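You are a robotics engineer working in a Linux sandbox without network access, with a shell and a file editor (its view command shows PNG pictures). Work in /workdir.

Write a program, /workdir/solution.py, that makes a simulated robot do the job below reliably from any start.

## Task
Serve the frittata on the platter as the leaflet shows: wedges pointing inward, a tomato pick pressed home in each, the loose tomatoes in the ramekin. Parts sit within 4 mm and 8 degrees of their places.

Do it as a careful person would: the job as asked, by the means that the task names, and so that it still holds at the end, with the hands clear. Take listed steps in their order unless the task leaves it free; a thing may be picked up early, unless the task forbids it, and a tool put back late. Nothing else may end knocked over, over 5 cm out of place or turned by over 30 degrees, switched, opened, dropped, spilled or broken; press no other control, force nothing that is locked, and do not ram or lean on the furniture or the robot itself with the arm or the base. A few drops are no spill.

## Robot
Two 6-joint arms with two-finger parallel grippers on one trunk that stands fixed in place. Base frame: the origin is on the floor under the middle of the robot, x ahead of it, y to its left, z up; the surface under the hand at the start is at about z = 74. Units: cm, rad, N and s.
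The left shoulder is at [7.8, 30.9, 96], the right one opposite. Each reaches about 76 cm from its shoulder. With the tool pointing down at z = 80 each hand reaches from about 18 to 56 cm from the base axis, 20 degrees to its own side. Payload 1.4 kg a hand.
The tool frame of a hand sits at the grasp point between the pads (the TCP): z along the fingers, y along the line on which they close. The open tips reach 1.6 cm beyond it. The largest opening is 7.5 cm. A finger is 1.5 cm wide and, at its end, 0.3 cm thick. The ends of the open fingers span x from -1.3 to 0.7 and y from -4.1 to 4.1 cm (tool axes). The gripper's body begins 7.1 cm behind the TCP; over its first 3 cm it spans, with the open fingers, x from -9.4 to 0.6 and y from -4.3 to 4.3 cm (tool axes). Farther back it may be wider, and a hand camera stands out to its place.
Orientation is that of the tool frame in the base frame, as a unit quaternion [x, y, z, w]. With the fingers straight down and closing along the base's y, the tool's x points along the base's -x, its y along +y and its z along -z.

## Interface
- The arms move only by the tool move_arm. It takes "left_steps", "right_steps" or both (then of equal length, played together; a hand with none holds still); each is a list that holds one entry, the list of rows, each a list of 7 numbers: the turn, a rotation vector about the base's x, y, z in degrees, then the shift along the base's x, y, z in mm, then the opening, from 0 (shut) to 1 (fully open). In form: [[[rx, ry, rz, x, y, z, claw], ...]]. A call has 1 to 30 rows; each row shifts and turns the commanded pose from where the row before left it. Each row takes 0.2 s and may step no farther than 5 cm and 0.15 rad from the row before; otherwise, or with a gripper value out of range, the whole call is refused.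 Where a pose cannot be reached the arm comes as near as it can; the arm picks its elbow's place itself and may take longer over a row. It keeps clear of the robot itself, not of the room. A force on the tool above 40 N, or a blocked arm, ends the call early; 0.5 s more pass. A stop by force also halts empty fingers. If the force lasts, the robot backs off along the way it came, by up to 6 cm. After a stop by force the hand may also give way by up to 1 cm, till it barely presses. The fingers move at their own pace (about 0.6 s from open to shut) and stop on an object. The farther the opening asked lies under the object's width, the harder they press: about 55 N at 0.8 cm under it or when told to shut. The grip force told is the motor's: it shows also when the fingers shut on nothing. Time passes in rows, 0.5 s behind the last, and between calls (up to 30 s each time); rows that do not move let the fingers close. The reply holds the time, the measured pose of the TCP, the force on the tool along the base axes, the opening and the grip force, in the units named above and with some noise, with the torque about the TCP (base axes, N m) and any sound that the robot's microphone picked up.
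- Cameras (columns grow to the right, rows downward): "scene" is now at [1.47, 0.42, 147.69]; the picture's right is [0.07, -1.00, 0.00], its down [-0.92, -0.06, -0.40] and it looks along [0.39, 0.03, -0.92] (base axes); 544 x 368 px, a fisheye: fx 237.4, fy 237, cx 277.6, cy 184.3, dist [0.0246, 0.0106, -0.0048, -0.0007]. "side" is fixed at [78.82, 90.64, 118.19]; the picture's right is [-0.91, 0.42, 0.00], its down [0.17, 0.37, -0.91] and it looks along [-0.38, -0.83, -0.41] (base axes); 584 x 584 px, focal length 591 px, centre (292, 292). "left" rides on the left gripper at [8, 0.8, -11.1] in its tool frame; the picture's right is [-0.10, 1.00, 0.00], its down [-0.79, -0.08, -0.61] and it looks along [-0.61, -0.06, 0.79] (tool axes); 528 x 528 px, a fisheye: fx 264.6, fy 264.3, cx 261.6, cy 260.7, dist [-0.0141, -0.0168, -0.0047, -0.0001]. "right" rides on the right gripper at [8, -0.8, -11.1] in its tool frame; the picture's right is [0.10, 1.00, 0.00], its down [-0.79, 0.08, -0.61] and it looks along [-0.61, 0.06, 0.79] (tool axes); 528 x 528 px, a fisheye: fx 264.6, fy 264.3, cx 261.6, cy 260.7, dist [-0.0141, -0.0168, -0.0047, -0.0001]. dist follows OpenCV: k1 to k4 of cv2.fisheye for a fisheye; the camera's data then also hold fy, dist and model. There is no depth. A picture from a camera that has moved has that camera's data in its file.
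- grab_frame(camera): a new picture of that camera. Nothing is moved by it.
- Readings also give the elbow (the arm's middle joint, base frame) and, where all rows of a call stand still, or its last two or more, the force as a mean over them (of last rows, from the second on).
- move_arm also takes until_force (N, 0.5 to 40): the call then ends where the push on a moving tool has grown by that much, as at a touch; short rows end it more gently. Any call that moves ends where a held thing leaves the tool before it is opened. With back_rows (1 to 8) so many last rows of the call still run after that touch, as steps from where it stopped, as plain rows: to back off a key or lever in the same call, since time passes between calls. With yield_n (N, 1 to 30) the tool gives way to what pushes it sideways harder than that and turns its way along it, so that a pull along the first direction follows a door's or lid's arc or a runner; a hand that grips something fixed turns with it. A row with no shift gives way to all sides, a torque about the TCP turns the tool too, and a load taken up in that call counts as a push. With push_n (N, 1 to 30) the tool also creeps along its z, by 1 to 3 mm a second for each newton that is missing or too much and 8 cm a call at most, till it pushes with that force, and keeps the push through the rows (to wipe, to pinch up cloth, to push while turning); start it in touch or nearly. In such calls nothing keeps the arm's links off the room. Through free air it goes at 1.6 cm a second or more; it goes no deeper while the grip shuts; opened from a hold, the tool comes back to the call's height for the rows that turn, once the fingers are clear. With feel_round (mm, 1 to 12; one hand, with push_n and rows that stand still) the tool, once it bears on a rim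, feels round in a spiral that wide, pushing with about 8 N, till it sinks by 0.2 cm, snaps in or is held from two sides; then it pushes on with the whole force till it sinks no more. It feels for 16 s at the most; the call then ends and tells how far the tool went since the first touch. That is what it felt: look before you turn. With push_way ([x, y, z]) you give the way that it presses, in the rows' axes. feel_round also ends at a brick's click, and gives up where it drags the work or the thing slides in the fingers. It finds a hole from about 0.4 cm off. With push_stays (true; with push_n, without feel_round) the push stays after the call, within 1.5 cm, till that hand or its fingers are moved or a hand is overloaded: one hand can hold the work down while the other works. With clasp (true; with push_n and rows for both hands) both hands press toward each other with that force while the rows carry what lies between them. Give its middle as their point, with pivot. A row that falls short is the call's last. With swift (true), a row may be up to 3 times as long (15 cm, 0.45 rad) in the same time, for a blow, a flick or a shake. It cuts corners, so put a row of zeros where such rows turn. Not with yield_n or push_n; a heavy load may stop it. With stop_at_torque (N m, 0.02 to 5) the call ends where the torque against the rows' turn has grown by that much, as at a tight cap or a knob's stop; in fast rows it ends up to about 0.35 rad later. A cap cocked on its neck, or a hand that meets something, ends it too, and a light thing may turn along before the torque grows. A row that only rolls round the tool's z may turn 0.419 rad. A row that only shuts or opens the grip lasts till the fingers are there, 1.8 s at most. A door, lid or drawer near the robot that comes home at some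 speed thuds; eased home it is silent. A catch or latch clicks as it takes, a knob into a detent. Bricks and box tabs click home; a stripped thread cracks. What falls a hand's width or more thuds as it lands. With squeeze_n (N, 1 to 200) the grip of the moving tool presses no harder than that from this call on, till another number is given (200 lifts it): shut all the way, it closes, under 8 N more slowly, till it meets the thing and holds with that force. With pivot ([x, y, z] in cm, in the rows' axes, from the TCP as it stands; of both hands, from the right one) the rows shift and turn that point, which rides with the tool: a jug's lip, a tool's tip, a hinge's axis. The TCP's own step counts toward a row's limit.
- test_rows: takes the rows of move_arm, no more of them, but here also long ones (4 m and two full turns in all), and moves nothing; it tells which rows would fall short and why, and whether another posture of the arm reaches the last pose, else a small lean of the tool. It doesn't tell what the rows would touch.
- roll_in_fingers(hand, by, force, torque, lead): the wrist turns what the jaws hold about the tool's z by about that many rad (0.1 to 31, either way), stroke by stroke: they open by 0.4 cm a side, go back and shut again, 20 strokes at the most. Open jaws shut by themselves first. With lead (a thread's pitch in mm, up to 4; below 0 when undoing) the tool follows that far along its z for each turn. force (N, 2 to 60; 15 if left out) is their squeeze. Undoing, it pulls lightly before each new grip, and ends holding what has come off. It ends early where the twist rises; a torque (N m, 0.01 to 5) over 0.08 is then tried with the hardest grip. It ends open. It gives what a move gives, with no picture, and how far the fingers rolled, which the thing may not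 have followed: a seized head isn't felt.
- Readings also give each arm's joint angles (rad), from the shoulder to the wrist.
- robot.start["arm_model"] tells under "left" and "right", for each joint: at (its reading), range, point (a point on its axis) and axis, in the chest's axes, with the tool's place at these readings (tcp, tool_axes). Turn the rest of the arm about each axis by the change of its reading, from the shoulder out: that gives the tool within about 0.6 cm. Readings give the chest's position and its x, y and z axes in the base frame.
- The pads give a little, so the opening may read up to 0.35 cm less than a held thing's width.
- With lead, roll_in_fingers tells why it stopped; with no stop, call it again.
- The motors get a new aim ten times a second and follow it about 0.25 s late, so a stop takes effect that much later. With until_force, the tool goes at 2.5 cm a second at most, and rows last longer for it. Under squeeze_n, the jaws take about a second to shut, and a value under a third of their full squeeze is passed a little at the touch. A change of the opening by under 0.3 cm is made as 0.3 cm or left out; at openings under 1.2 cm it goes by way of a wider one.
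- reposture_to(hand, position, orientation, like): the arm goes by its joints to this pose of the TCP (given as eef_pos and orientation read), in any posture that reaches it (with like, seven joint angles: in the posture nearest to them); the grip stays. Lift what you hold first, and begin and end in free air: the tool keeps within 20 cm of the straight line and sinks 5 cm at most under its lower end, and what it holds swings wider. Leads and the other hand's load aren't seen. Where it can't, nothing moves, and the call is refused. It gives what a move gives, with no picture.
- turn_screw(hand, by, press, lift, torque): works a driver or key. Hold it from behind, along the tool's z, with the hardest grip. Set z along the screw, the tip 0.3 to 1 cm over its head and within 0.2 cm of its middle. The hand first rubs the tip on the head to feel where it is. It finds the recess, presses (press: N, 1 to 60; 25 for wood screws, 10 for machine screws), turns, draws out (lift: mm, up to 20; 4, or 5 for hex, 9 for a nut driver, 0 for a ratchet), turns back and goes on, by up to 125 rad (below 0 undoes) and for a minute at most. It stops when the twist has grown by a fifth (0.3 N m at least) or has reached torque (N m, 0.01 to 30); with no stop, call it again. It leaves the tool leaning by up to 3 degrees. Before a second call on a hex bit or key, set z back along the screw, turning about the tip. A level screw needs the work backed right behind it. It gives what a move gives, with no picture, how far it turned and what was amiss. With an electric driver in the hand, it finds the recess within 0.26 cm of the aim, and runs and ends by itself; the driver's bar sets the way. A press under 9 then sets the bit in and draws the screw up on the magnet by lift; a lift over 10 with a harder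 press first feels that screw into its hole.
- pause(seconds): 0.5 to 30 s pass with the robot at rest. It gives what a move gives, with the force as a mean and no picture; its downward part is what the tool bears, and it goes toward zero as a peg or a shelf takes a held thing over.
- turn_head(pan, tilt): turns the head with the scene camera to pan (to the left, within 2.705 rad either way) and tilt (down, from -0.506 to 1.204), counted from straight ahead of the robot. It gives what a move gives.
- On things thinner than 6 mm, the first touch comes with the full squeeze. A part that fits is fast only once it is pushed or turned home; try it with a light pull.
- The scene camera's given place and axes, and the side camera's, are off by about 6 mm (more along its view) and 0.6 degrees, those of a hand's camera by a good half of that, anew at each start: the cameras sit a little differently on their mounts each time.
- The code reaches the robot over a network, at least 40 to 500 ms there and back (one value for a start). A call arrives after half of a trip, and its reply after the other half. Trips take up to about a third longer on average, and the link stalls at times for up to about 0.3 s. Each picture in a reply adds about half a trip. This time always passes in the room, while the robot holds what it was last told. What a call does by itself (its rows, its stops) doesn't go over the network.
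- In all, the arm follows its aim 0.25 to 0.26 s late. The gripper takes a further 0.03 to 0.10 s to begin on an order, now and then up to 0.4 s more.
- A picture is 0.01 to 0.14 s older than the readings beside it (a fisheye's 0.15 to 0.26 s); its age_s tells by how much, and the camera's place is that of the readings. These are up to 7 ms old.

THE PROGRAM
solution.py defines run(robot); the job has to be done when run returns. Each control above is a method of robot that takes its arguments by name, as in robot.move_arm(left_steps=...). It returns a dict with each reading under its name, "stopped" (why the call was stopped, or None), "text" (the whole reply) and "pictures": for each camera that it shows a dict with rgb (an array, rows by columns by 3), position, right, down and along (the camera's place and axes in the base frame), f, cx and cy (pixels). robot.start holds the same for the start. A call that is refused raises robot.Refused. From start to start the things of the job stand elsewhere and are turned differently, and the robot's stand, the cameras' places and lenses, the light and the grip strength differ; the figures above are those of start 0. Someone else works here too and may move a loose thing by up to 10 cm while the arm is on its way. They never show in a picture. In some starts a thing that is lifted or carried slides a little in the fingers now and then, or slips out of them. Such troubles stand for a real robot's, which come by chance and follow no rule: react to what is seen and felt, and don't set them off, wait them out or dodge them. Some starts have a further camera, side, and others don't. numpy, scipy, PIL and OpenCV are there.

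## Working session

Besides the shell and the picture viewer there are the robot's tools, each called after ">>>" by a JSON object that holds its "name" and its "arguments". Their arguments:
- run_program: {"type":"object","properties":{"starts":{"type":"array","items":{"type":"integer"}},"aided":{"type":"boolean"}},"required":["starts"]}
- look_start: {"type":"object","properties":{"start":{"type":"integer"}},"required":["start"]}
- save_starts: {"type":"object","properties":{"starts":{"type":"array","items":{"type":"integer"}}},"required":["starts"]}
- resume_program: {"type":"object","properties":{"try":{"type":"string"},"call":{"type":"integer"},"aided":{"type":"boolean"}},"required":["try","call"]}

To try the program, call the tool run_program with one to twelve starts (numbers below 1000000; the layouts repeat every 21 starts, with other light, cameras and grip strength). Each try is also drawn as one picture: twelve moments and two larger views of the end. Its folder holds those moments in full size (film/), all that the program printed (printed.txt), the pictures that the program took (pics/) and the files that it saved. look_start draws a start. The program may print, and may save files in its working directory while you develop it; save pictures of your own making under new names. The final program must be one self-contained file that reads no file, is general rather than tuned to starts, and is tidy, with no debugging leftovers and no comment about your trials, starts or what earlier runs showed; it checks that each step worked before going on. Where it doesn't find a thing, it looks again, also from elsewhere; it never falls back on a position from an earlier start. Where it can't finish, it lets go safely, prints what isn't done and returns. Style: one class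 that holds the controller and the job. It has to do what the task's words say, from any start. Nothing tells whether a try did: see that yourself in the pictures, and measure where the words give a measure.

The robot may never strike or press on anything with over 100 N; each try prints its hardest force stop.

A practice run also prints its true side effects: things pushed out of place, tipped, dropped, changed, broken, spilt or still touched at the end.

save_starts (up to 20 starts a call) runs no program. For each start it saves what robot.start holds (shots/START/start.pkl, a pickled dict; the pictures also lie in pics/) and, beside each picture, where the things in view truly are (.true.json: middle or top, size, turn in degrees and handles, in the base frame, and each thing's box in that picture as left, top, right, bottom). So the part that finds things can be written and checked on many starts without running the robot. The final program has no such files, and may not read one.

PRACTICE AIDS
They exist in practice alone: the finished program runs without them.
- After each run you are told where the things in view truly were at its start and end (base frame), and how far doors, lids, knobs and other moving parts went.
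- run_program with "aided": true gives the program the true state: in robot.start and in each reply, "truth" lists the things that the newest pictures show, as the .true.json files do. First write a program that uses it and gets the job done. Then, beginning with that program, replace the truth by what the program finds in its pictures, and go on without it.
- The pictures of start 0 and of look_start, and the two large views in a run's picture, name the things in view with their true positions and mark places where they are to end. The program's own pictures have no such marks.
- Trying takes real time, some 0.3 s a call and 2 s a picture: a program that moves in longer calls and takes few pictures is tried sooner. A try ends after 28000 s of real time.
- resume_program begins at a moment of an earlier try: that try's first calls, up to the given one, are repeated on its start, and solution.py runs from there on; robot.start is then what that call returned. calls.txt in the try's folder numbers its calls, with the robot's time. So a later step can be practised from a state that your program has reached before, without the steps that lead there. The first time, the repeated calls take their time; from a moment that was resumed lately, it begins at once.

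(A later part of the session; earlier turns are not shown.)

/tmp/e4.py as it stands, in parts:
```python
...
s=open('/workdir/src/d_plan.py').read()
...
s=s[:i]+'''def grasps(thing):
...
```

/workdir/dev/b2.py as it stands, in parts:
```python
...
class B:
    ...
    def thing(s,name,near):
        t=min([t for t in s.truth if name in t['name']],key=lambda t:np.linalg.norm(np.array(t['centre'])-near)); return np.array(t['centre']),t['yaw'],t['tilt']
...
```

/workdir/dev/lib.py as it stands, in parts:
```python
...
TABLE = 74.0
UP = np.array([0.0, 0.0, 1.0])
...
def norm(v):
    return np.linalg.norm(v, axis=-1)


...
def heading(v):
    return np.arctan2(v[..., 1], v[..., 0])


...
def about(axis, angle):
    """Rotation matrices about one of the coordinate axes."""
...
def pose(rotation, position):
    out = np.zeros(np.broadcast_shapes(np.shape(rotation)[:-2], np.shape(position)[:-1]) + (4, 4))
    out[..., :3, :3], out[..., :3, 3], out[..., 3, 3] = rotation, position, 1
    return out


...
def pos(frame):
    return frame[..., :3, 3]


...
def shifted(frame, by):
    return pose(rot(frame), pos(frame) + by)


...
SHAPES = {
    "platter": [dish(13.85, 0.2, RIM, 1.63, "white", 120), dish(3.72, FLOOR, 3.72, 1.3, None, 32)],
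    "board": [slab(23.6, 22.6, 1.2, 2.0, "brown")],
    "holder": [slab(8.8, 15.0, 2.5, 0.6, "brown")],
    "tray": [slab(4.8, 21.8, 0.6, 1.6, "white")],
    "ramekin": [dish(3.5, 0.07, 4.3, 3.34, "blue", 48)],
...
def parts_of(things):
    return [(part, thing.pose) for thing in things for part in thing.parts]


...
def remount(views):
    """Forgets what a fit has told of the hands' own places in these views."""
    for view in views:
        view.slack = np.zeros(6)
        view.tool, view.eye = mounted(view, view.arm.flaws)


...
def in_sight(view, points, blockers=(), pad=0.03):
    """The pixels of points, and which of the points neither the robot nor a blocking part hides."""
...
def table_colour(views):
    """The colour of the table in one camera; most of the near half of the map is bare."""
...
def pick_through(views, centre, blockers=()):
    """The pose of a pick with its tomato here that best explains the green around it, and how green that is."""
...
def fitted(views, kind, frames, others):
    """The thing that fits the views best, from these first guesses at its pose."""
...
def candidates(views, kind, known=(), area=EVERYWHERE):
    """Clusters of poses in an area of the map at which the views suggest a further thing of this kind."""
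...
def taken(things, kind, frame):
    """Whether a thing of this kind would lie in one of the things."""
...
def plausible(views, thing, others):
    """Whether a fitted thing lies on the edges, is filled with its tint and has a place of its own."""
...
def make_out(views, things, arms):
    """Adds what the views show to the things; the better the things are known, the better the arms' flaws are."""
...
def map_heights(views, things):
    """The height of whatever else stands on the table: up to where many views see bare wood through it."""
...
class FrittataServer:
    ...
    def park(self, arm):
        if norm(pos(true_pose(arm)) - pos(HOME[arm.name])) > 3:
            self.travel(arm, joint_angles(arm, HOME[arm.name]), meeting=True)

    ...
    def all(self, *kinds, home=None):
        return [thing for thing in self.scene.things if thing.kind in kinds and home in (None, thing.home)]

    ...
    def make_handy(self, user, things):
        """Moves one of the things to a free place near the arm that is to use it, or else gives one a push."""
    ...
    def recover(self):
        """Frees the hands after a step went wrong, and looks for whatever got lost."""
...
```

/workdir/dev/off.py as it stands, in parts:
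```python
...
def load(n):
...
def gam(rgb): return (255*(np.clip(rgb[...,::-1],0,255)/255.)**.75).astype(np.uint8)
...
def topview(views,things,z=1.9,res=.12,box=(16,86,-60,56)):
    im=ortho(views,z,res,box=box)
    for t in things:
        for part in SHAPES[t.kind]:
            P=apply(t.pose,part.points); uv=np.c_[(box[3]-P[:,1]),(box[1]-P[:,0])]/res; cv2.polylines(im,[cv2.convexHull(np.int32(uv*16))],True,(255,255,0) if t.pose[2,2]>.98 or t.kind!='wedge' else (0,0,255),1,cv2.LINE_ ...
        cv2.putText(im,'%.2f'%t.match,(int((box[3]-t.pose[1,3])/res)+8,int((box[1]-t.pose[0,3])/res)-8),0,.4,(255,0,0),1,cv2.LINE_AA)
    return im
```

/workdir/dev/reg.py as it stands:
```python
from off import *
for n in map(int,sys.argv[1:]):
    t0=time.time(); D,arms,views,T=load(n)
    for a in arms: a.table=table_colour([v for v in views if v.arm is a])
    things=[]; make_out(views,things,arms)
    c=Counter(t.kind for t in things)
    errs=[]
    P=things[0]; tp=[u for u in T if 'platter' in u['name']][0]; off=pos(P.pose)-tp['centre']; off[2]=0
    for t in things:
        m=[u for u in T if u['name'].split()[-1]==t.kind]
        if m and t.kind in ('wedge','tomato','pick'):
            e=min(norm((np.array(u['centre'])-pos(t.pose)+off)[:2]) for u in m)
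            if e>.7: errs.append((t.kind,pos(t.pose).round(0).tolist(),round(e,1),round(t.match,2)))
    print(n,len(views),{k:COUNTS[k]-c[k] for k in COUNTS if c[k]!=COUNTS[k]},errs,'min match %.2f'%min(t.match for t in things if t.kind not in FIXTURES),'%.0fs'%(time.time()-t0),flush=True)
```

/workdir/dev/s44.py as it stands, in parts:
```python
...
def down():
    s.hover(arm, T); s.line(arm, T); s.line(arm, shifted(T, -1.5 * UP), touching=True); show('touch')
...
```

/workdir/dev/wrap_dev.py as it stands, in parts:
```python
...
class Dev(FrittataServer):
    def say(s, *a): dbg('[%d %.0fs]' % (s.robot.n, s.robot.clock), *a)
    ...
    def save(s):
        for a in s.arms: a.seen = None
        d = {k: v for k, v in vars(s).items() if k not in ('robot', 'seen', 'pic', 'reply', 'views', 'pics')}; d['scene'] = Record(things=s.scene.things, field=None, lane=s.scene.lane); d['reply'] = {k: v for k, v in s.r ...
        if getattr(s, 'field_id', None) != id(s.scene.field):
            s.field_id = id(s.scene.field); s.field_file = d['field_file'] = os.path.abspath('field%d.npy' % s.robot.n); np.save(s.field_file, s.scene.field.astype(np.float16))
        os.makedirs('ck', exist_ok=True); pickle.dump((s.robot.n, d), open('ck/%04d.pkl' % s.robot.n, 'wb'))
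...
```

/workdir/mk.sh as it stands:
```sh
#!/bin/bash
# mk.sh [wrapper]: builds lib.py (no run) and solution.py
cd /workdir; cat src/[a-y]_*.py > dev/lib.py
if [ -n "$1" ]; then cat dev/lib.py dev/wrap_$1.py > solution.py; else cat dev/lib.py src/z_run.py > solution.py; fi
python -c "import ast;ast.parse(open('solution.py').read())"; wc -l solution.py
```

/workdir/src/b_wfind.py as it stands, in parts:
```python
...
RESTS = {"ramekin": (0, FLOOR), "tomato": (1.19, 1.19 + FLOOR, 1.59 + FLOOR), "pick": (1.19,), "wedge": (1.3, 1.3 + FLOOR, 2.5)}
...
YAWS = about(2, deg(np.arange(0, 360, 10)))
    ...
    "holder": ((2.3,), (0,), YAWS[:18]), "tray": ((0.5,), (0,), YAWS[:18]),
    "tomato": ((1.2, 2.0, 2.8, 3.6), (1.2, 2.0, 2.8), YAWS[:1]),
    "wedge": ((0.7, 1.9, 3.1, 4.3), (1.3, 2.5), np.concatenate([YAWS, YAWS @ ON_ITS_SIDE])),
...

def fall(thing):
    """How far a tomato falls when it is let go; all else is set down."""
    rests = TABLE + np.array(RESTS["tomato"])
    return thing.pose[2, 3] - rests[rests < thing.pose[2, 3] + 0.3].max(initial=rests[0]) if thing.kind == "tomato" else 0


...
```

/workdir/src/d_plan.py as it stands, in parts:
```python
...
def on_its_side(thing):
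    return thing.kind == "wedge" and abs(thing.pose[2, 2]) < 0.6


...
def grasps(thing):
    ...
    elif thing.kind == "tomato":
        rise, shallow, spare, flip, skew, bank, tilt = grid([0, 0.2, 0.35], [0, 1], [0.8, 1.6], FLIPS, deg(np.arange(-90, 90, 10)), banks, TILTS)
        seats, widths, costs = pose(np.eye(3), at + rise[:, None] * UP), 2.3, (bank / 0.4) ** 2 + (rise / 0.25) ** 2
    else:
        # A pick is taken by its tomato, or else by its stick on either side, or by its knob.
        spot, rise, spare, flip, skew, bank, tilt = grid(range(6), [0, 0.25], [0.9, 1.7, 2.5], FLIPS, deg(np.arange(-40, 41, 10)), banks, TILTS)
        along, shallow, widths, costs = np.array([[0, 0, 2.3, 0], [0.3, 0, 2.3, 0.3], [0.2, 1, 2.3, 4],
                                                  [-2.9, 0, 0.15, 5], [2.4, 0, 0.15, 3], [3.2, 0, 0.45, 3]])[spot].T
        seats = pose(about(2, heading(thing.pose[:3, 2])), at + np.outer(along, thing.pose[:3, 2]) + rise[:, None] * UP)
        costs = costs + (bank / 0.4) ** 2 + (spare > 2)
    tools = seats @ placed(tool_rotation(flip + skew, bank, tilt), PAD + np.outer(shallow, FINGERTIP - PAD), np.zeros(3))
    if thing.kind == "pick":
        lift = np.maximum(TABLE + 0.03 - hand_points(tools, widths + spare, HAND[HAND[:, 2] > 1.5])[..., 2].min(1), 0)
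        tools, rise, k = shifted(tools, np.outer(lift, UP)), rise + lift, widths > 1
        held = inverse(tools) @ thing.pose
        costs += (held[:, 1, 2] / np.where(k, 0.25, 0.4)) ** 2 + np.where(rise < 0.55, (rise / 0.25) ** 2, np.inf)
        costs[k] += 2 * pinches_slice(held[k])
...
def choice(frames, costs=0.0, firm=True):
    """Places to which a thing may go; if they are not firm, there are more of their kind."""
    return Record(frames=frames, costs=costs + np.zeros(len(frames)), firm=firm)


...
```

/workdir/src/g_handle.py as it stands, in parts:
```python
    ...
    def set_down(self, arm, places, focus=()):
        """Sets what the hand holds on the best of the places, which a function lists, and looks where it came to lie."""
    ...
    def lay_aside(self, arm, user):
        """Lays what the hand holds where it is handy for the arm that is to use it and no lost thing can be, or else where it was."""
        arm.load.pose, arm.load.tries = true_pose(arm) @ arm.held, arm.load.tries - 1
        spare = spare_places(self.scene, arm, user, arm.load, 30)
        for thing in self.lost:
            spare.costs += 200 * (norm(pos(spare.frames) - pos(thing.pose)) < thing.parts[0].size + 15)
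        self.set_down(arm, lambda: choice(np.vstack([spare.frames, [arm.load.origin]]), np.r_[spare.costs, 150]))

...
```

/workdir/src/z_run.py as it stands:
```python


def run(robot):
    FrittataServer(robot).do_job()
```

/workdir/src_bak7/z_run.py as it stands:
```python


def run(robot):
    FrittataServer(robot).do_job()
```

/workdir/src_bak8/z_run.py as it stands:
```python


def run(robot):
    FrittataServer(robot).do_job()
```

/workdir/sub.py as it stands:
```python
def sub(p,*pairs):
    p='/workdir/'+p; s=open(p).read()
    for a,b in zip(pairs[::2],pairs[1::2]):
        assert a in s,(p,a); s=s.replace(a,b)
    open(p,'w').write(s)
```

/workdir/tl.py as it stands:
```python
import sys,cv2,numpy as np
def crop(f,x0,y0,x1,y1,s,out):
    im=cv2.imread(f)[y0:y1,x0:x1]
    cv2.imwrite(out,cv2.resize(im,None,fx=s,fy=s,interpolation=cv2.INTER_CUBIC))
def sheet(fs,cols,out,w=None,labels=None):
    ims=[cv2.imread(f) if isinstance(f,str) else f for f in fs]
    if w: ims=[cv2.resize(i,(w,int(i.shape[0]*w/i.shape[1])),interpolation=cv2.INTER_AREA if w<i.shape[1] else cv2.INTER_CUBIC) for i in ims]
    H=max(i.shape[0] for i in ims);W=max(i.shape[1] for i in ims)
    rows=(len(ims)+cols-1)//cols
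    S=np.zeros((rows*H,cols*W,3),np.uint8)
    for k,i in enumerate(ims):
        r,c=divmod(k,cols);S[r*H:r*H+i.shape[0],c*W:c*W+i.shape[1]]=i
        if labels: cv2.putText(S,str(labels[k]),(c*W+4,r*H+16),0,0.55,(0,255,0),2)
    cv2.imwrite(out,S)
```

```bash
cd /workdir/dev; timeout 570 python reg.py 15 0 1 2 3 4 5 6 7 8 2>&1 | cut -c1-300; cat /tmp/symA.txt | cut -c1-400
```

```text
15 22 {'pick': 1} [('pick', [29.0, -13.0, 75.0], np.float64(15.9), np.float64(0.91))] min match 0.65 84s
0 22 {} [('pick', [52.0, -42.0, 75.0], np.float64(7.1), np.float64(0.75)), ('pick', [67.0, -39.0, 75.0], np.float64(11.7), np.float64(0.86))] min match 0.75 72s
1 22 {} [('pick', [30.0, -35.0, 75.0], np.float64(9.6), np.float64(0.91)), ('pick', [64.0, -41.0, 75.0], np.float64(20.0), np.float64(0.87))] min match 0.73 36s
2 22 {} [('pick', [25.0, -32.0, 75.0], np.float64(15.5), np.float64(0.82)), ('pick', [51.0, -49.0, 75.0], np.float64(9.4), np.float64(0.67))] min match 0.67 37s
3 22 {} [('pick', [36.0, -45.0, 75.0], np.float64(12.9), np.float64(0.81)), ('pick', [28.0, -38.0, 75.0], np.float64(14.3), np.float64(0.88))] min match 0.74 65s
4 22 {} [('pick', [23.0, -24.0, 75.0], np.float64(18.9), np.float64(0.86)), ('pick', [45.0, -30.0, 76.0], np.float64(10.8), np.float64(0.84))] min match 0.66 54s
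5 22 {} [('pick', [66.0, -23.0, 75.0], np.float64(16.0), np.float64(0.86))] min match 0.77 59s
6 22 {} [('pick', [39.0, -42.0, 75.0], np.float64(12.3), np.float64(0.72)), ('pick', [78.0, -29.0, 75.0], np.float64(12.5), np.float64(0.59))] min match 0.59 50s
7 22 {} [('pick', [43.0, -43.0, 75.0], np.float64(8.0), np.float64(0.75)), ('pick', [51.0, -42.0, 75.0], np.float64(14.8), np.float64(0.85))] min match 0.75 63s
7 steps 25 asides 3 rows 4237 70s {'TAKE l wedge [61. 46. 76.] w 3.6 cost 6.7': 1, 'SHOVE [69. 35. 76.] 4.6': 1, 'SEEK wedge [71. 36. 75.]': 1, 'PRINT the frittata is served': 1}
8 steps 26 asides 2 rows 4007 63s {'LIMIT left -0.17 rise': 1, 'LIMIT left -0.16 travel': 1, 'PRINT the frittata is served': 1}
9 steps 28 asides 9 rows 4912 136s {'LIMIT left -0.28 rise': 1, 'LIMIT left -0.27 travel': 1, 'SEEK wedge [35. 46. 77.]': 1, 'TAKE r pick [ 60. -31.  75.] w 0.1 cost 6.1': 1, 'PRINT the frittata is served': 1}
16 steps 32 asides 6 rows 5148 72s {'LIMIT left -0.28 travel': 1, 'LIMIT left -0.16 set_down': 1, 'SEEK wedge [31. 52. 76.]': 1, 'SHOVE [68. 26. 76.] 3.0': 1, 'SEEK wedge [67. 25. 77.]': 1, 'PRINT the frittata is served': 1}
17 steps 40 asides 5 rows 4063 84s {'TAKE l wedge [65. 24. 77.] w 5.0 cost 6.5': 1, 'PRINT trying again: the pick cannot be set down as it is held': 15, 'PRINT not in place: pick (1 of 6)': 1}
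18 steps 24 asides 3 rows 4111 61s {'LIMIT left -0.14 travel': 1, 'LIMIT left -0.1 set_down': 1, 'PRINT the frittata is served': 1}
19 steps 26 asides 4 rows 4194 62s {'LIMIT left -0.12 travel': 1, 'PRINT the frittata is served': 1}
```

```bash
cd /workdir/dev; cat > t15.py <<'E'
from off import *
D,arms,views,T=load(15)
for a in arms: a.table=table_colour([v for v in views if v.arm is a])
things=[]; make_out(views,things,arms)
for t in things:
    if t.kind in ('tomato','pick'): print(t.kind,pos(t.pose).round(1),round(t.match,2))
for u in T:
    if 'tomato' in u['name']: print(u['name'],u['centre'])
im=topview(views,things,z=1.2,res=.06,box=(22,84,-56,4)); cv2.imwrite('/workdir/v/a.png',im)
pickle.dump((arms,things),open('/tmp/t15.pkl','wb'))
E
python t15.py & timeout 500 python sym.py v 17 2>&1 | cut -c1-200 | grep -v "wedge\|tomato" | uniq; wait
```

```text
tomato [ 36.  -10.6  75.2] 1.0
tomato [37.4 -1.2 75.2] 1.0
pick [ 34.9 -29.5  75.2] 0.86
pick [ 68.9 -37.8  75.2] 0.65
pick [ 50.  -13.3  75.5] 0.83
pick [ 28.7 -12.9  75.2] 0.91
pick [ 39.5 -24.8  75.2] 0.85
tomato [ 53.2 -42.   75.2] 0.98
tomato [ 58.1 -40.7  75.2] 0.87
salad tomato [36.0, -10.7, 75.2]
salad tomato [37.3, -1.3, 75.2]
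salad tomato [53.1, -42.1, 75.2]
salad tomato [58.0, -40.8, 75.2]
tomato pick [49.9, -13.5, 75.6]
tomato pick [68.9, -38.0, 75.2]
tomato pick [34.8, -29.5, 75.2]
tomato pick [39.3, -24.8, 75.2]
TAKE r pick [ 29. -10.  75.] w 2.3 cost 1.6
ASIDE pick [ 35. -34.  75.] -0.08 [ 0.3   0.04 -0.95]
TAKE r pick [35.  6. 75.] w 2.3 cost 1.6
ASIDE pick [ 35. -28.  75.] -0.08 [ 0.39  0.16 -0.9 ]
SLIDE [41.5   0.79 74.  ]
TAKE r ramekin [ 67. -22.  74.] w 0.4 cost 0.0
TAKE r pick [ 46. -28.  76.] w 2.3 cost 0.2
TAKE r pick [ 35. -28.  75.] w 2.3 cost 1.6
TAKE r pick [ 35. -34.  75.] w 2.3 cost 1.6
TAKE r pick [ 39. -20.  75.] w 2.3 cost 2.1
TAKE r pick [ 53. -45.  75.] w 2.3 cost 5.7
ASIDE pick [ 33. -36.  75.] -0.08 [-0.26  0.11 -0.96]
TAKE r pick [ 33. -36.  75.] w 2.3 cost 0.1
TAKE r pick [ 48. -34.  75.] w 2.3 cost 5.8
PRINT trying again: the pick cannot be set down as it is held
PRINT not in place: pick (1 of 6)
```

View /workdir/v/a.png

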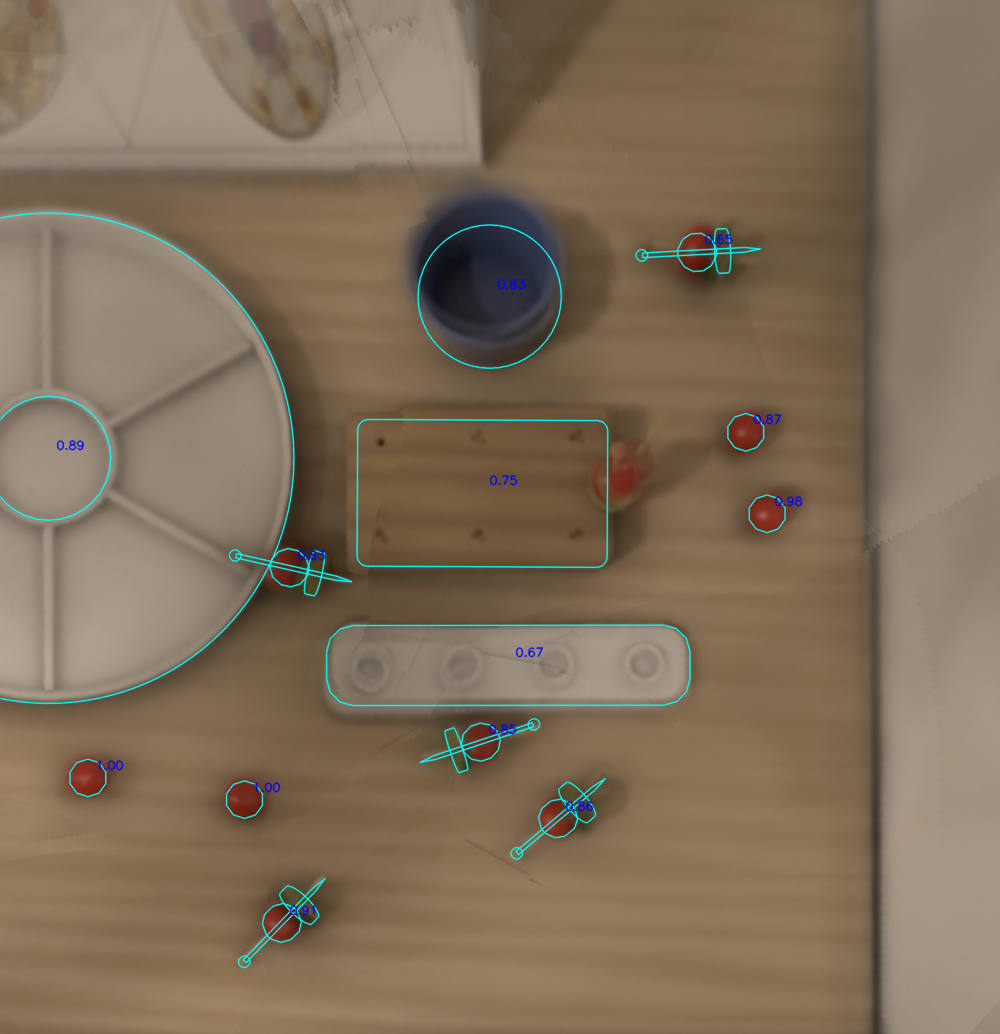

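```bash
cd /workdir/dev; cat > t15b.py <<'E'
from off import *
D,arms,views,T=load(15)
A,things=pickle.load(open('/tmp/t15.pkl','rb'))
for a,b in zip(arms,A): a.flaws=b.flaws
remount(views)
for a in arms: a.table=table_colour([v for v in views if v.arm is a])
p=np.array([55,-33.3,76.5]); ims=[]
for v in views:
    px,seen=in_sight(v,p[None])
    d=norm(pos(v.eye)-p)
    if seen[0] and d<40:
        r=int(265*7/d); x,y=px[0].astype(int)
        c=np.pad(gam(v.rgb),((200,200),(200,200),(0,0)))[y+200-r:y+200+r,x+200-r:x+200+r]
        ims.append(cv2.resize(c,(330,330),interpolation=cv2.INTER_CUBIC))
ims=ims[:9]+[np.zeros((330,330,3),np.uint8)]*9
cv2.imwrite('/workdir/v/a.png',np.vstack([np.hstack(ims[i:i+3]) for i in (0,3,6)]))
for t in things: t.parts=SHAPES[t.kind]
for rivals in candidates(views,'tomato',things)[:6]:
    print([pos(r).round(1) for r in rivals], taken(things,'tomato',rivals[0]))
    t=fitted(views,'tomato',rivals,things); fr,g=pick_through(views,pos(t.pose),parts_of(things)); print('  ',pos(t.pose),t.match,g,fr[:3,2])
    t=fitted(views,'pick',[fr],things); print('  ',pos(t.pose),t.pose[:3,2],t.match,t.sides,plausible(views,t,things))
E
python t15b.py
```

```text
[array([ 54.4, -32.8,  76.8])] True
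   [ 54.15 -32.78  78.29] 0.7400881057268722 0.5653508157019895 [ 0.38 -0.32  0.87]
   [ 54.14 -32.78  78.31] [ 0.02 -0.07  1.  ] 0.6237864077669902 10 True
[array([ 57.2, -40. ,  76.8])] True
   [ 58.02 -40.64  75.35] 0.6756756756756757 0.10290613613861707 [0. 0. 1.]
   [ 58.01 -40.71  75.29] [-0.03 -0.    1.  ] 0.3324324324324324 2 False
[array([ 67.2, -37.2,  76.8])] False
   [ 68.65 -37.45  75.34] 0.6333333333333333 0.5352680245973204 [0.   0.98 0.17]
   [ 68.94 -37.79  75.1 ] [ 0.34  0.92 -0.2 ] 0.5762331838565022 7 False
[array([ 52.8, -41.2,  76.8])] True
   [ 53.13 -42.01  75.26] 0.7477064220183486 0.06251266586502346 [-0.93  0.34  0.17]
   [ 54.86 -42.32  73.69] [-0.99  0.11  0.08] 0.15019762845849802 0 False
[array([ 34.4, -30. ,  76.8])] True
   [ 34.95 -29.27  75.31] 0.7222222222222222 0.20148271440368398 [-0.17  0.97  0.17]
   [ 34.93 -29.47  75.2 ] [-0.37  0.92  0.09] 0.6724137931034483 9 False
[array([37.2, -0.4, 76.8])] True
   [37.29 -1.24 75.19] 1.0 0.0 [ 0.  0. -1.]
   [37.29 -1.18 75.4 ] [ 0.1  -0.04 -0.99] 0.10283687943262411 0 False
```

View /workdir/v/a.png

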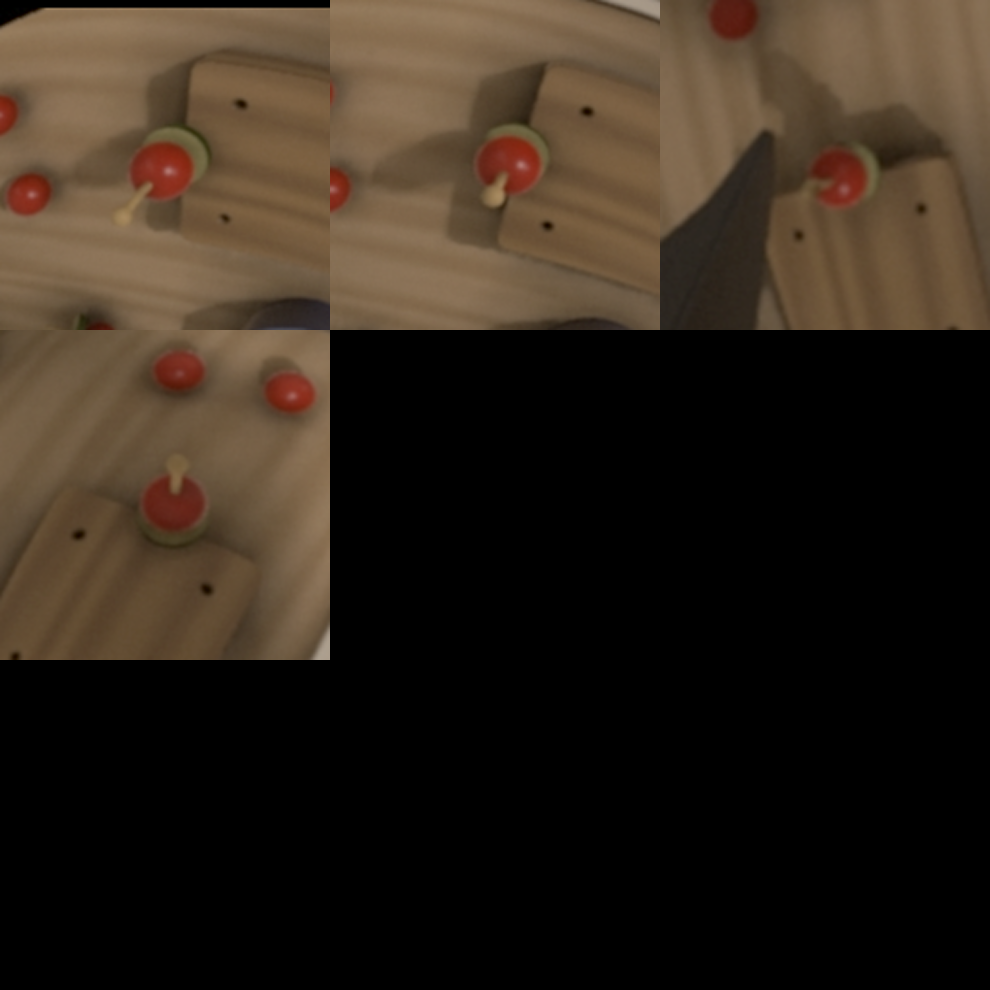

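```bash
cd /workdir; cp -r src src_bak9; python - <<'E'
from sub import sub
sub('src/b_wfind.py','''    "tomato": ((1.2, 2.0, 2.8, 3.6), (1.2, 2.0, 2.8), YAWS[:1]),''','''    "tomato": (np.arange(1.2, 6, 0.8), np.arange(1.2, 6, 0.8), YAWS[:1]),''',
'''def fall(thing):
    """How far a tomato falls when it is let go; all else is set down."""
    rests = TABLE + np.array(RESTS["tomato"])
    return thing.pose[2, 3] - rests[rests < thing.pose[2, 3] + 0.3].max(initial=rests[0]) if thing.kind == "tomato" else 0
''','''def fall(thing):
    """How far a thing falls when it is let go."""
    rests = TABLE + np.array(RESTS[thing.kind])
    return 0 if on_its_side(thing) else thing.pose[2, 3] - rests[rests < thing.pose[2, 3] + 0.3].max(initial=rests[0])
''')
sub('src/d_plan.py','''        seats = pose(about(2, heading(thing.pose[:3, 2])), at''','''        skew *= 1 + thing.pose[2, 2] ** 2
        seats = pose(about(2, heading(thing.pose[:3, 2])), at''')
sub('src/g_handle.py','''        self.set_down(arm, lambda: choice(np.vstack([spare.frames, [arm.load.origin]]), np.r_[spare.costs, 150]))''',
'''        frames, costs = np.vstack([spare.frames, [arm.load.origin]]), np.r_[spare.costs, 150]
        self.set_down(arm, lambda: choice(np.vstack([frames, shifted(frames, 0.5 * UP)]), np.r_[costs, costs + 10]))''')
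E
grep -n "fall(" src/*.py; ./mk.sh dev; cd dev; python - <<'E'
from off import *
D,arms,views,T=load(15)
for a in arms: a.table=table_colour([v for v in views if v.arm is a])
things=[]; t0=time.time(); make_out(views,things,arms); print(time.time()-t0, Counter(t.kind for t in things))
for t in things:
    if t.kind in ('tomato','pick'): print(t.kind,pos(t.pose).round(1),t.pose[:3,2],round(t.match,2))
o=pickle.load(open('w15.pkl','rb'))
pickle.dump((arms,o[1],things,T),open('w15.pkl','wb')); np.save('h15.npy',map_heights(views,things))
E
(timeout 500 python sym.py v 15 2>&1 | cut -c1-200 | grep -v "wedge\|tomato" | uniq > /tmp/a15) & timeout 500 python sym.py v 17 14 2>&1 | cut -c1-200 | grep -v "wedge\|tomato" | uniq; wait; cat /tmp/a15
```

```text
src/b_wfind.py:57:def fall(thing):
src/g_handle.py:73:        thing.pose = shifted(thing.pose, -fall(thing) * UP)
2444 solution.py
53.32175827026367 Counter({'wedge': 6, 'pick': 6, 'tomato': 4, 'platter': 1, 'ramekin': 1, 'board': 1, 'holder': 1, 'tray': 1})
tomato [ 36.1 -10.6  75.2] [-0.  0.  1.] 1.0
tomato [37.4 -1.2 75.2] [0. 0. 1.] 1.0
pick [ 34.9 -29.5  75.2] [-0.62  0.74 -0.27] 0.85
pick [ 54.2 -32.7  78.3] [ 0.01 -0.07  1.  ] 0.85
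pick [ 68.9 -37.8  75.2] [-0.06  0.98  0.17] 0.64
pick [ 50.  -13.3  75.5] [0.22 0.97 0.13] 0.84
pick [ 28.7 -12.9  75.2] [-0.69  0.67 -0.28] 0.9
pick [ 39.5 -24.8  75.2] [ 0.31 -0.95 -0.08] 0.86
tomato [ 53.2 -42.   75.2] [ 0. -0.  1.] 1.0
tomato [ 58.1 -40.7  75.2] [-0. -0.  1.] 0.99
TAKE r pick [ 29. -10.  75.] w 2.3 cost 1.6
ASIDE pick [ 35. -34.  75.] -0.08 [ 0.3   0.04 -0.95]
TAKE r pick [35.  6. 75.] w 2.3 cost 1.6
ASIDE pick [ 35. -28.  75.] -0.08 [ 0.39  0.16 -0.9 ]
SLIDE [41.5   0.79 74.  ]
TAKE r ramekin [ 67. -22.  74.] w 0.4 cost 0.0
TAKE r pick [ 46. -28.  76.] w 2.3 cost 0.2
TAKE r pick [ 35. -28.  75.] w 2.3 cost 1.6
TAKE r pick [ 35. -34.  75.] w 2.3 cost 1.6
TAKE r pick [ 39. -20.  75.] w 2.3 cost 2.1
TAKE r pick [ 53. -45.  75.] w 2.3 cost 5.7
ASIDE pick [ 33. -36.  75.] -0.08 [-0.26  0.11 -0.96]
TAKE r pick [ 33. -36.  75.] w 2.3 cost 0.1
TAKE r pick [ 48. -34.  75.] w 2.3 cost 5.8
ASIDE pick [ 35. -40.  75.] -0.08 [-0.3  -0.5  -0.81]
TAKE r pick [ 35. -40.  75.] w 2.3 cost 0.2
PRINT the frittata is served
SLIDE [41.5  -2.93 74.  ]
TAKE r ramekin [ 66. -27.  74.] w 0.4 cost 0.0
TAKE r pick [ 44. -29.  76.] w 2.3 cost 0.6
TAKE r pick [ 40. -42.  75.] w 2.3 cost 0.1
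TAKE r pick [ 46. -46.  76.] w 2.3 cost 2.3
TAKE r pick [ 56. -47.  75.] w 2.3 cost 4.0
ASIDE pick [ 35. -36.  75.] -0.08 [ 0.12  0.11 -0.99]
TAKE r pick [ 35. -36.  75.] w 2.3 cost 0.1
TAKE r pick [ 64. -36.  75.] w 2.3 cost 4.2
ASIDE pick [ 35. -44.  75.] -0.08 [-0.26 -0.23 -0.94]
TAKE r pick [ 35. -44.  75.] w 2.3 cost 0.1
TAKE r pick [ 78. -35.  75.] w 2.3 cost 12.0
ASIDE pick [ 35. -44.  75.] -0.08 [ 0.03 -0.73 -0.68]
TAKE r pick [ 35. -44.  75.] w 2.3 cost 0.2
PRINT the frittata is served
TAKE r pick [ 50. -13.  76.] w 2.3 cost 2.0
ASIDE pick [ 31. -40.  75.] -0.08 [ 0.04 -0.22 -0.98]
SLIDE [41.5   1.11 74.  ]
TAKE r ramekin [ 66. -25.  74.] w 0.4 cost 0.0
SHOVE [71. 37. 76.] 4.2
LIMIT left -0.1 travel
TAKE r pick [ 29. -13.  75.] w 2.3 cost 0.3
TAKE r pick [ 40. -25.  75.] w 2.3 cost 1.1
TAKE r pick [ 35. -29.  75.] w 2.3 cost 0.5
TAKE r pick [ 54. -33.  78.] w 2.3 cost 0.2
TAKE r pick [ 31. -40.  75.] w 2.3 cost 2.4
TAKE r pick [ 69. -38.  75.] w 2.3 cost 4.8
PRINT the frittata is served
```

```bash
cd /workdir; cat > dev/s47.py <<'E'
for i in range(7):
    far=[p for p in s.all('pick') if pos(p.pose)[0]>72]
    if not far: break
    s.save(); s.say('STEP',i,[pos(p.pose) for p in far])
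    try: s.make_handy(s.right, far)
    except RuntimeError as e:
        s.say('PRINT',e); s.troubled=True
    if s.troubled or s.lost:
        s.troubled=False; s.recover()
s.park(s.right)
E
echo '{"steps":70,"fails":10,"script":"/workdir/dev/s47.py"}' > dev/cfg.json; ./mk.sh dev
```

```text
2444 solution.py
```

>>> {"name": "run_program", "arguments": {"starts": [0,6,13,14], "aided": true}}

```text
start 0: the program ran to its end; ended at 246 s after 73 calls; force stops 0; side effects: none; picture: runs/044_start0/film.png
truly, at the start (base frame, cm): serving platter middle [56.5, 1.0, 74.8], turned -90.0 degrees; salad ramekin middle [66.4, -20.9, 75.7], turned -93.0 degrees; salad tomato middle [32.6, 2.7, 75.2], turned 36.0 degrees; salad tomato middle [58.1, -42.7, 75.2], turned -22.0 degrees; salad tomato middle [44.0, -23.8, 75.8], turned 71.0 degrees; salad tomato middle [34.3, -22.5, 75.2], turned -154.0 degrees; frittata wedge middle [59.6, 46.8, 75.3], turned -39.0 degrees; frittata wedge middle [36.0, 16.8, 75.3], turned 3.0 degrees; frittata wedge middle [47.2, 22.0, 76.5], turned 0.0 degrees; frittata wedge middle [44.1, 40.5, 76.5], turned 3.0 degrees; frittata wedge middle [60.4, 30.0, 76.5], turned 180.0 degrees; frittata wedge middle [50.1, 31.3, 76.5], turned 103.0 degrees; tomato pick middle [36.0, -4.1, 75.2], turned 122.0 degrees; tomato pick middle [74.5, -30.0, 75.2], turned -27.0 degrees; tomato pick middle [31.9, -41.7, 75.2], turned -117.0 degrees; tomato pick middle [45.3, -43.2, 75.2], turned 87.0 degrees
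truly, at the end (base frame, cm): serving platter middle [56.5, 1.0, 74.8], turned -90.0 degrees; salad ramekin middle [66.4, -20.9, 75.7], turned -93.0 degrees; salad tomato middle [32.6, 2.7, 75.2], turned 36.0 degrees; salad tomato middle [58.1, -42.7, 75.2], turned -22.0 degrees; salad tomato middle [44.0, -23.8, 75.8], turned 71.0 degrees; salad tomato middle [34.3, -22.5, 75.2], turned -154.0 degrees; frittata wedge middle [59.6, 46.8, 75.3], turned -39.0 degrees; frittata wedge middle [36.0, 16.8, 75.3], turned 3.0 degrees; frittata wedge middle [47.2, 22.0, 76.5], turned 0.0 degrees; frittata wedge middle [44.1, 40.5, 76.5], turned 3.0 degrees; frittata wedge middle [60.4, 30.0, 76.5], turned 180.0 degrees; frittata wedge middle [50.1, 31.3, 76.5], turned 103.0 degrees; tomato pick middle [36.0, -4.1, 75.2], turned 122.0 degrees; tomato pick middle [34.6, -30.4, 75.2], turned 85.0 degrees; tomato pick middle [31.9, -41.7, 75.2], turned -117.0 degrees; tomato pick middle [45.3, -43.2, 75.2], turned 87.0 degrees
calls 73 [0, 0, 0] 0 real 279

start 6: the program ran to its end; ended at 390 s after 143 calls; force stops 0; side effects: fp pick5 broken; picture: runs/044_start6/film.png
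truly, at the start (base frame, cm): serving platter middle [56.5, -4.0, 74.8], turned -90.0 degrees; salad ramekin middle [66.6, -25.5, 75.7], turned -89.0 degrees; salad tomato middle [46.1, -49.6, 75.2], turned 153.0 degrees; salad tomato middle [44.8, -37.2, 75.8], turned -167.0 degrees; salad tomato middle [38.4, -11.1, 75.2], turned 162.0 degrees; salad tomato middle [37.4, -15.9, 75.2], turned -18.0 degrees; frittata wedge middle [45.0, 35.8, 76.5], turned 23.0 degrees; frittata wedge middle [68.3, 35.8, 76.0], turned -150.0 degrees; frittata wedge middle [47.2, 17.0, 76.5], turned 0.0 degrees; frittata wedge middle [36.0, 10.8, 75.3], turned 57.0 degrees; frittata wedge middle [58.7, 22.3, 76.5], turned -42.0 degrees; frittata wedge middle [55.1, 43.6, 75.3], turned -84.0 degrees; tomato pick middle [45.7, -31.4, 75.8], turned -65.0 degrees; tomato pick middle [29.7, -23.6, 75.2], turned 108.0 degrees; tomato pick middle [67.3, -36.3, 75.2], turned 94.0 degrees; tomato pick middle [34.2, -30.3, 75.2], turned 156.0 degrees
truly, at the end (base frame, cm): serving platter middle [56.5, -4.0, 74.8], turned -90.0 degrees; salad ramekin middle [66.6, -25.5, 75.7], turned -89.0 degrees; salad tomato middle [46.1, -49.6, 75.2], turned 153.0 degrees; salad tomato middle [44.8, -37.2, 75.8], turned -167.0 degrees; salad tomato middle [38.4, -11.1, 75.2], turned 162.0 degrees; salad tomato middle [37.4, -15.9, 75.2], turned -18.0 degrees; frittata wedge middle [45.0, 35.8, 76.5], turned 23.0 degrees; frittata wedge middle [68.3, 35.8, 76.0], turned -150.0 degrees; frittata wedge middle [47.2, 17.0, 76.5], turned 0.0 degrees; frittata wedge middle [36.0, 10.8, 75.3], turned 57.0 degrees; frittata wedge middle [58.7, 22.3, 76.5], turned -42.0 degrees; frittata wedge middle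 [55.1, 43.6, 75.3], turned -84.0 degrees; tomato pick middle [45.7, -31.4, 75.8], turned -65.0 degrees; tomato pick middle [29.7, -23.6, 75.2], turned 108.0 degrees; tomato pick middle [67.3, -36.3, 75.2], turned 94.0 degrees; tomato pick middle [34.2, -30.3, 75.2], turned 156.0 degrees
calls 143 [0, 0, 0] 0 real 392

start 13: the program ran to its end; ended at 225 s after 69 calls; force stops 0; side effects: fp pick1 broken; picture: runs/044_start13/film.png
truly, at the start (base frame, cm): serving platter middle [56.5, 1.0, 74.8], turned -90.0 degrees; salad ramekin middle [67.0, -22.5, 75.7], turned -90.0 degrees; salad tomato middle [32.6, -25.6, 75.2], turned 88.0 degrees; salad tomato middle [35.2, -17.2, 75.2], turned 16.0 degrees; salad tomato middle [38.9, -28.2, 75.2], turned -42.0 degrees; salad tomato middle [66.3, -32.6, 75.2], turned -107.0 degrees; frittata wedge middle [63.1, 47.5, 75.3], turned -91.0 degrees; frittata wedge middle [47.4, 31.9, 76.5], turned -166.0 degrees; frittata wedge middle [47.2, 22.0, 76.5], turned 0.0 degrees; frittata wedge middle [54.8, 44.7, 76.0], turned -68.0 degrees; frittata wedge middle [60.4, 30.0, 76.5], turned 180.0 degrees; frittata wedge middle [34.7, 18.5, 75.3], turned 22.0 degrees; tomato pick middle [49.0, -16.7, 75.2], turned 46.0 degrees; tomato pick middle [78.8, -30.1, 75.2], turned 36.0 degrees; tomato pick middle [53.1, -43.3, 75.2], turned 27.0 degrees; tomato pick middle [63.7, -39.4, 75.2], turned 139.0 degrees
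truly, at the end (base frame, cm): serving platter middle [56.5, 1.0, 74.8], turned -90.0 degrees; salad ramekin middle [67.0, -22.5, 75.7], turned -90.0 degrees; salad tomato middle [32.6, -25.6, 75.2], turned 88.0 degrees; salad tomato middle [35.2, -17.2, 75.2], turned 16.0 degrees; salad tomato middle [38.9, -28.2, 75.2], turned -42.0 degrees; salad tomato middle [66.3, -32.6, 75.2], turned -107.0 degrees; frittata wedge middle [63.1, 47.5, 75.3], turned -91.0 degrees; frittata wedge middle [47.4, 31.9, 76.5], turned -166.0 degrees; frittata wedge middle [47.2, 22.0, 76.5], turned 0.0 degrees; frittata wedge middle [54.8, 44.7, 76.0], turned -68.0 degrees; frittata wedge middle [60.4, 30.0, 76.5], turned 180.0 degrees; frittata wedge middle [34.7, 18.5, 75.3], turned 22.0 degrees; tomato pick middle [49.0, -16.7, 75.2], turned 46.0 degrees; tomato pick middle [32.5, -39.9, 75.1], turned -48.0 degrees; tomato pick middle [53.1, -43.3, 75.2], turned 27.0 degrees; tomato pick middle [63.7, -39.4, 75.2], turned 139.0 degrees
calls 69 [0, 0, 0] 0 real 286

start 14: the program ran to its end; ended at 228 s after 78 calls; force stops 0; side effects: none; picture: runs/044_start14/film.png
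truly, at the start (base frame, cm): serving platter middle [56.5, -4.0, 74.8], turned -90.0 degrees; salad ramekin middle [65.9, -27.2, 75.7], turned -92.0 degrees; salad tomato middle [58.6, -40.3, 75.2], turned 179.0 degrees; salad tomato middle [25.7, -38.7, 75.2], turned 178.0 degrees; salad tomato middle [27.9, -25.3, 75.2], turned -99.0 degrees; salad tomato middle [36.7, -18.5, 75.2], turned 8.0 degrees; frittata wedge middle [38.8, 37.8, 75.4], turned 21.0 degrees; frittata wedge middle [50.4, 37.0, 76.5], turned 105.0 degrees; frittata wedge middle [39.4, 19.0, 75.7], turned -73.0 degrees; frittata wedge middle [61.0, 43.3, 75.3], turned -97.0 degrees; frittata wedge middle [52.6, 26.0, 76.5], turned 27.0 degrees; frittata wedge middle [68.5, 14.2, 75.7], turned -149.0 degrees; tomato pick middle [43.6, -29.5, 75.8], turned 71.0 degrees; tomato pick middle [56.0, -46.6, 75.2], turned -156.0 degrees; tomato pick middle [40.0, -41.9, 75.2], turned -81.0 degrees; tomato pick middle [63.7, -36.4, 75.2], turned -172.0 degrees
truly, at the end (base frame, cm): serving platter middle [56.5, -4.0, 74.8], turned -90.0 degrees; salad ramekin middle [65.9, -27.2, 75.7], turned -92.0 degrees; salad tomato middle [58.6, -40.3, 75.2], turned 179.0 degrees; salad tomato middle [25.7, -38.7, 75.2], turned 178.0 degrees; salad tomato middle [27.9, -25.3, 75.2], turned -99.0 degrees; salad tomato middle [36.7, -18.5, 75.2], turned 8.0 degrees; frittata wedge middle [38.8, 37.8, 75.4], turned 21.0 degrees; frittata wedge middle [50.4, 37.0, 76.5], turned 105.0 degrees; frittata wedge middle [39.4, 19.0, 75.7], turned -73.0 degrees; frittata wedge middle [61.0, 43.3, 75.3], turned -97.0 degrees; frittata wedge middle [52.6, 26.0, 76.5], turned 27.0 degrees; frittata wedge middle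 [68.5, 14.2, 75.7], turned -149.0 degrees; tomato pick middle [43.6, -29.5, 75.8], turned 71.0 degrees; tomato pick middle [56.0, -46.6, 75.2], turned -156.0 degrees; tomato pick middle [40.0, -41.9, 75.2], turned -81.0 degrees; tomato pick middle [63.7, -36.4, 75.2], turned -172.0 degrees
calls 78 [0, 0, 0] 0 real 241
```

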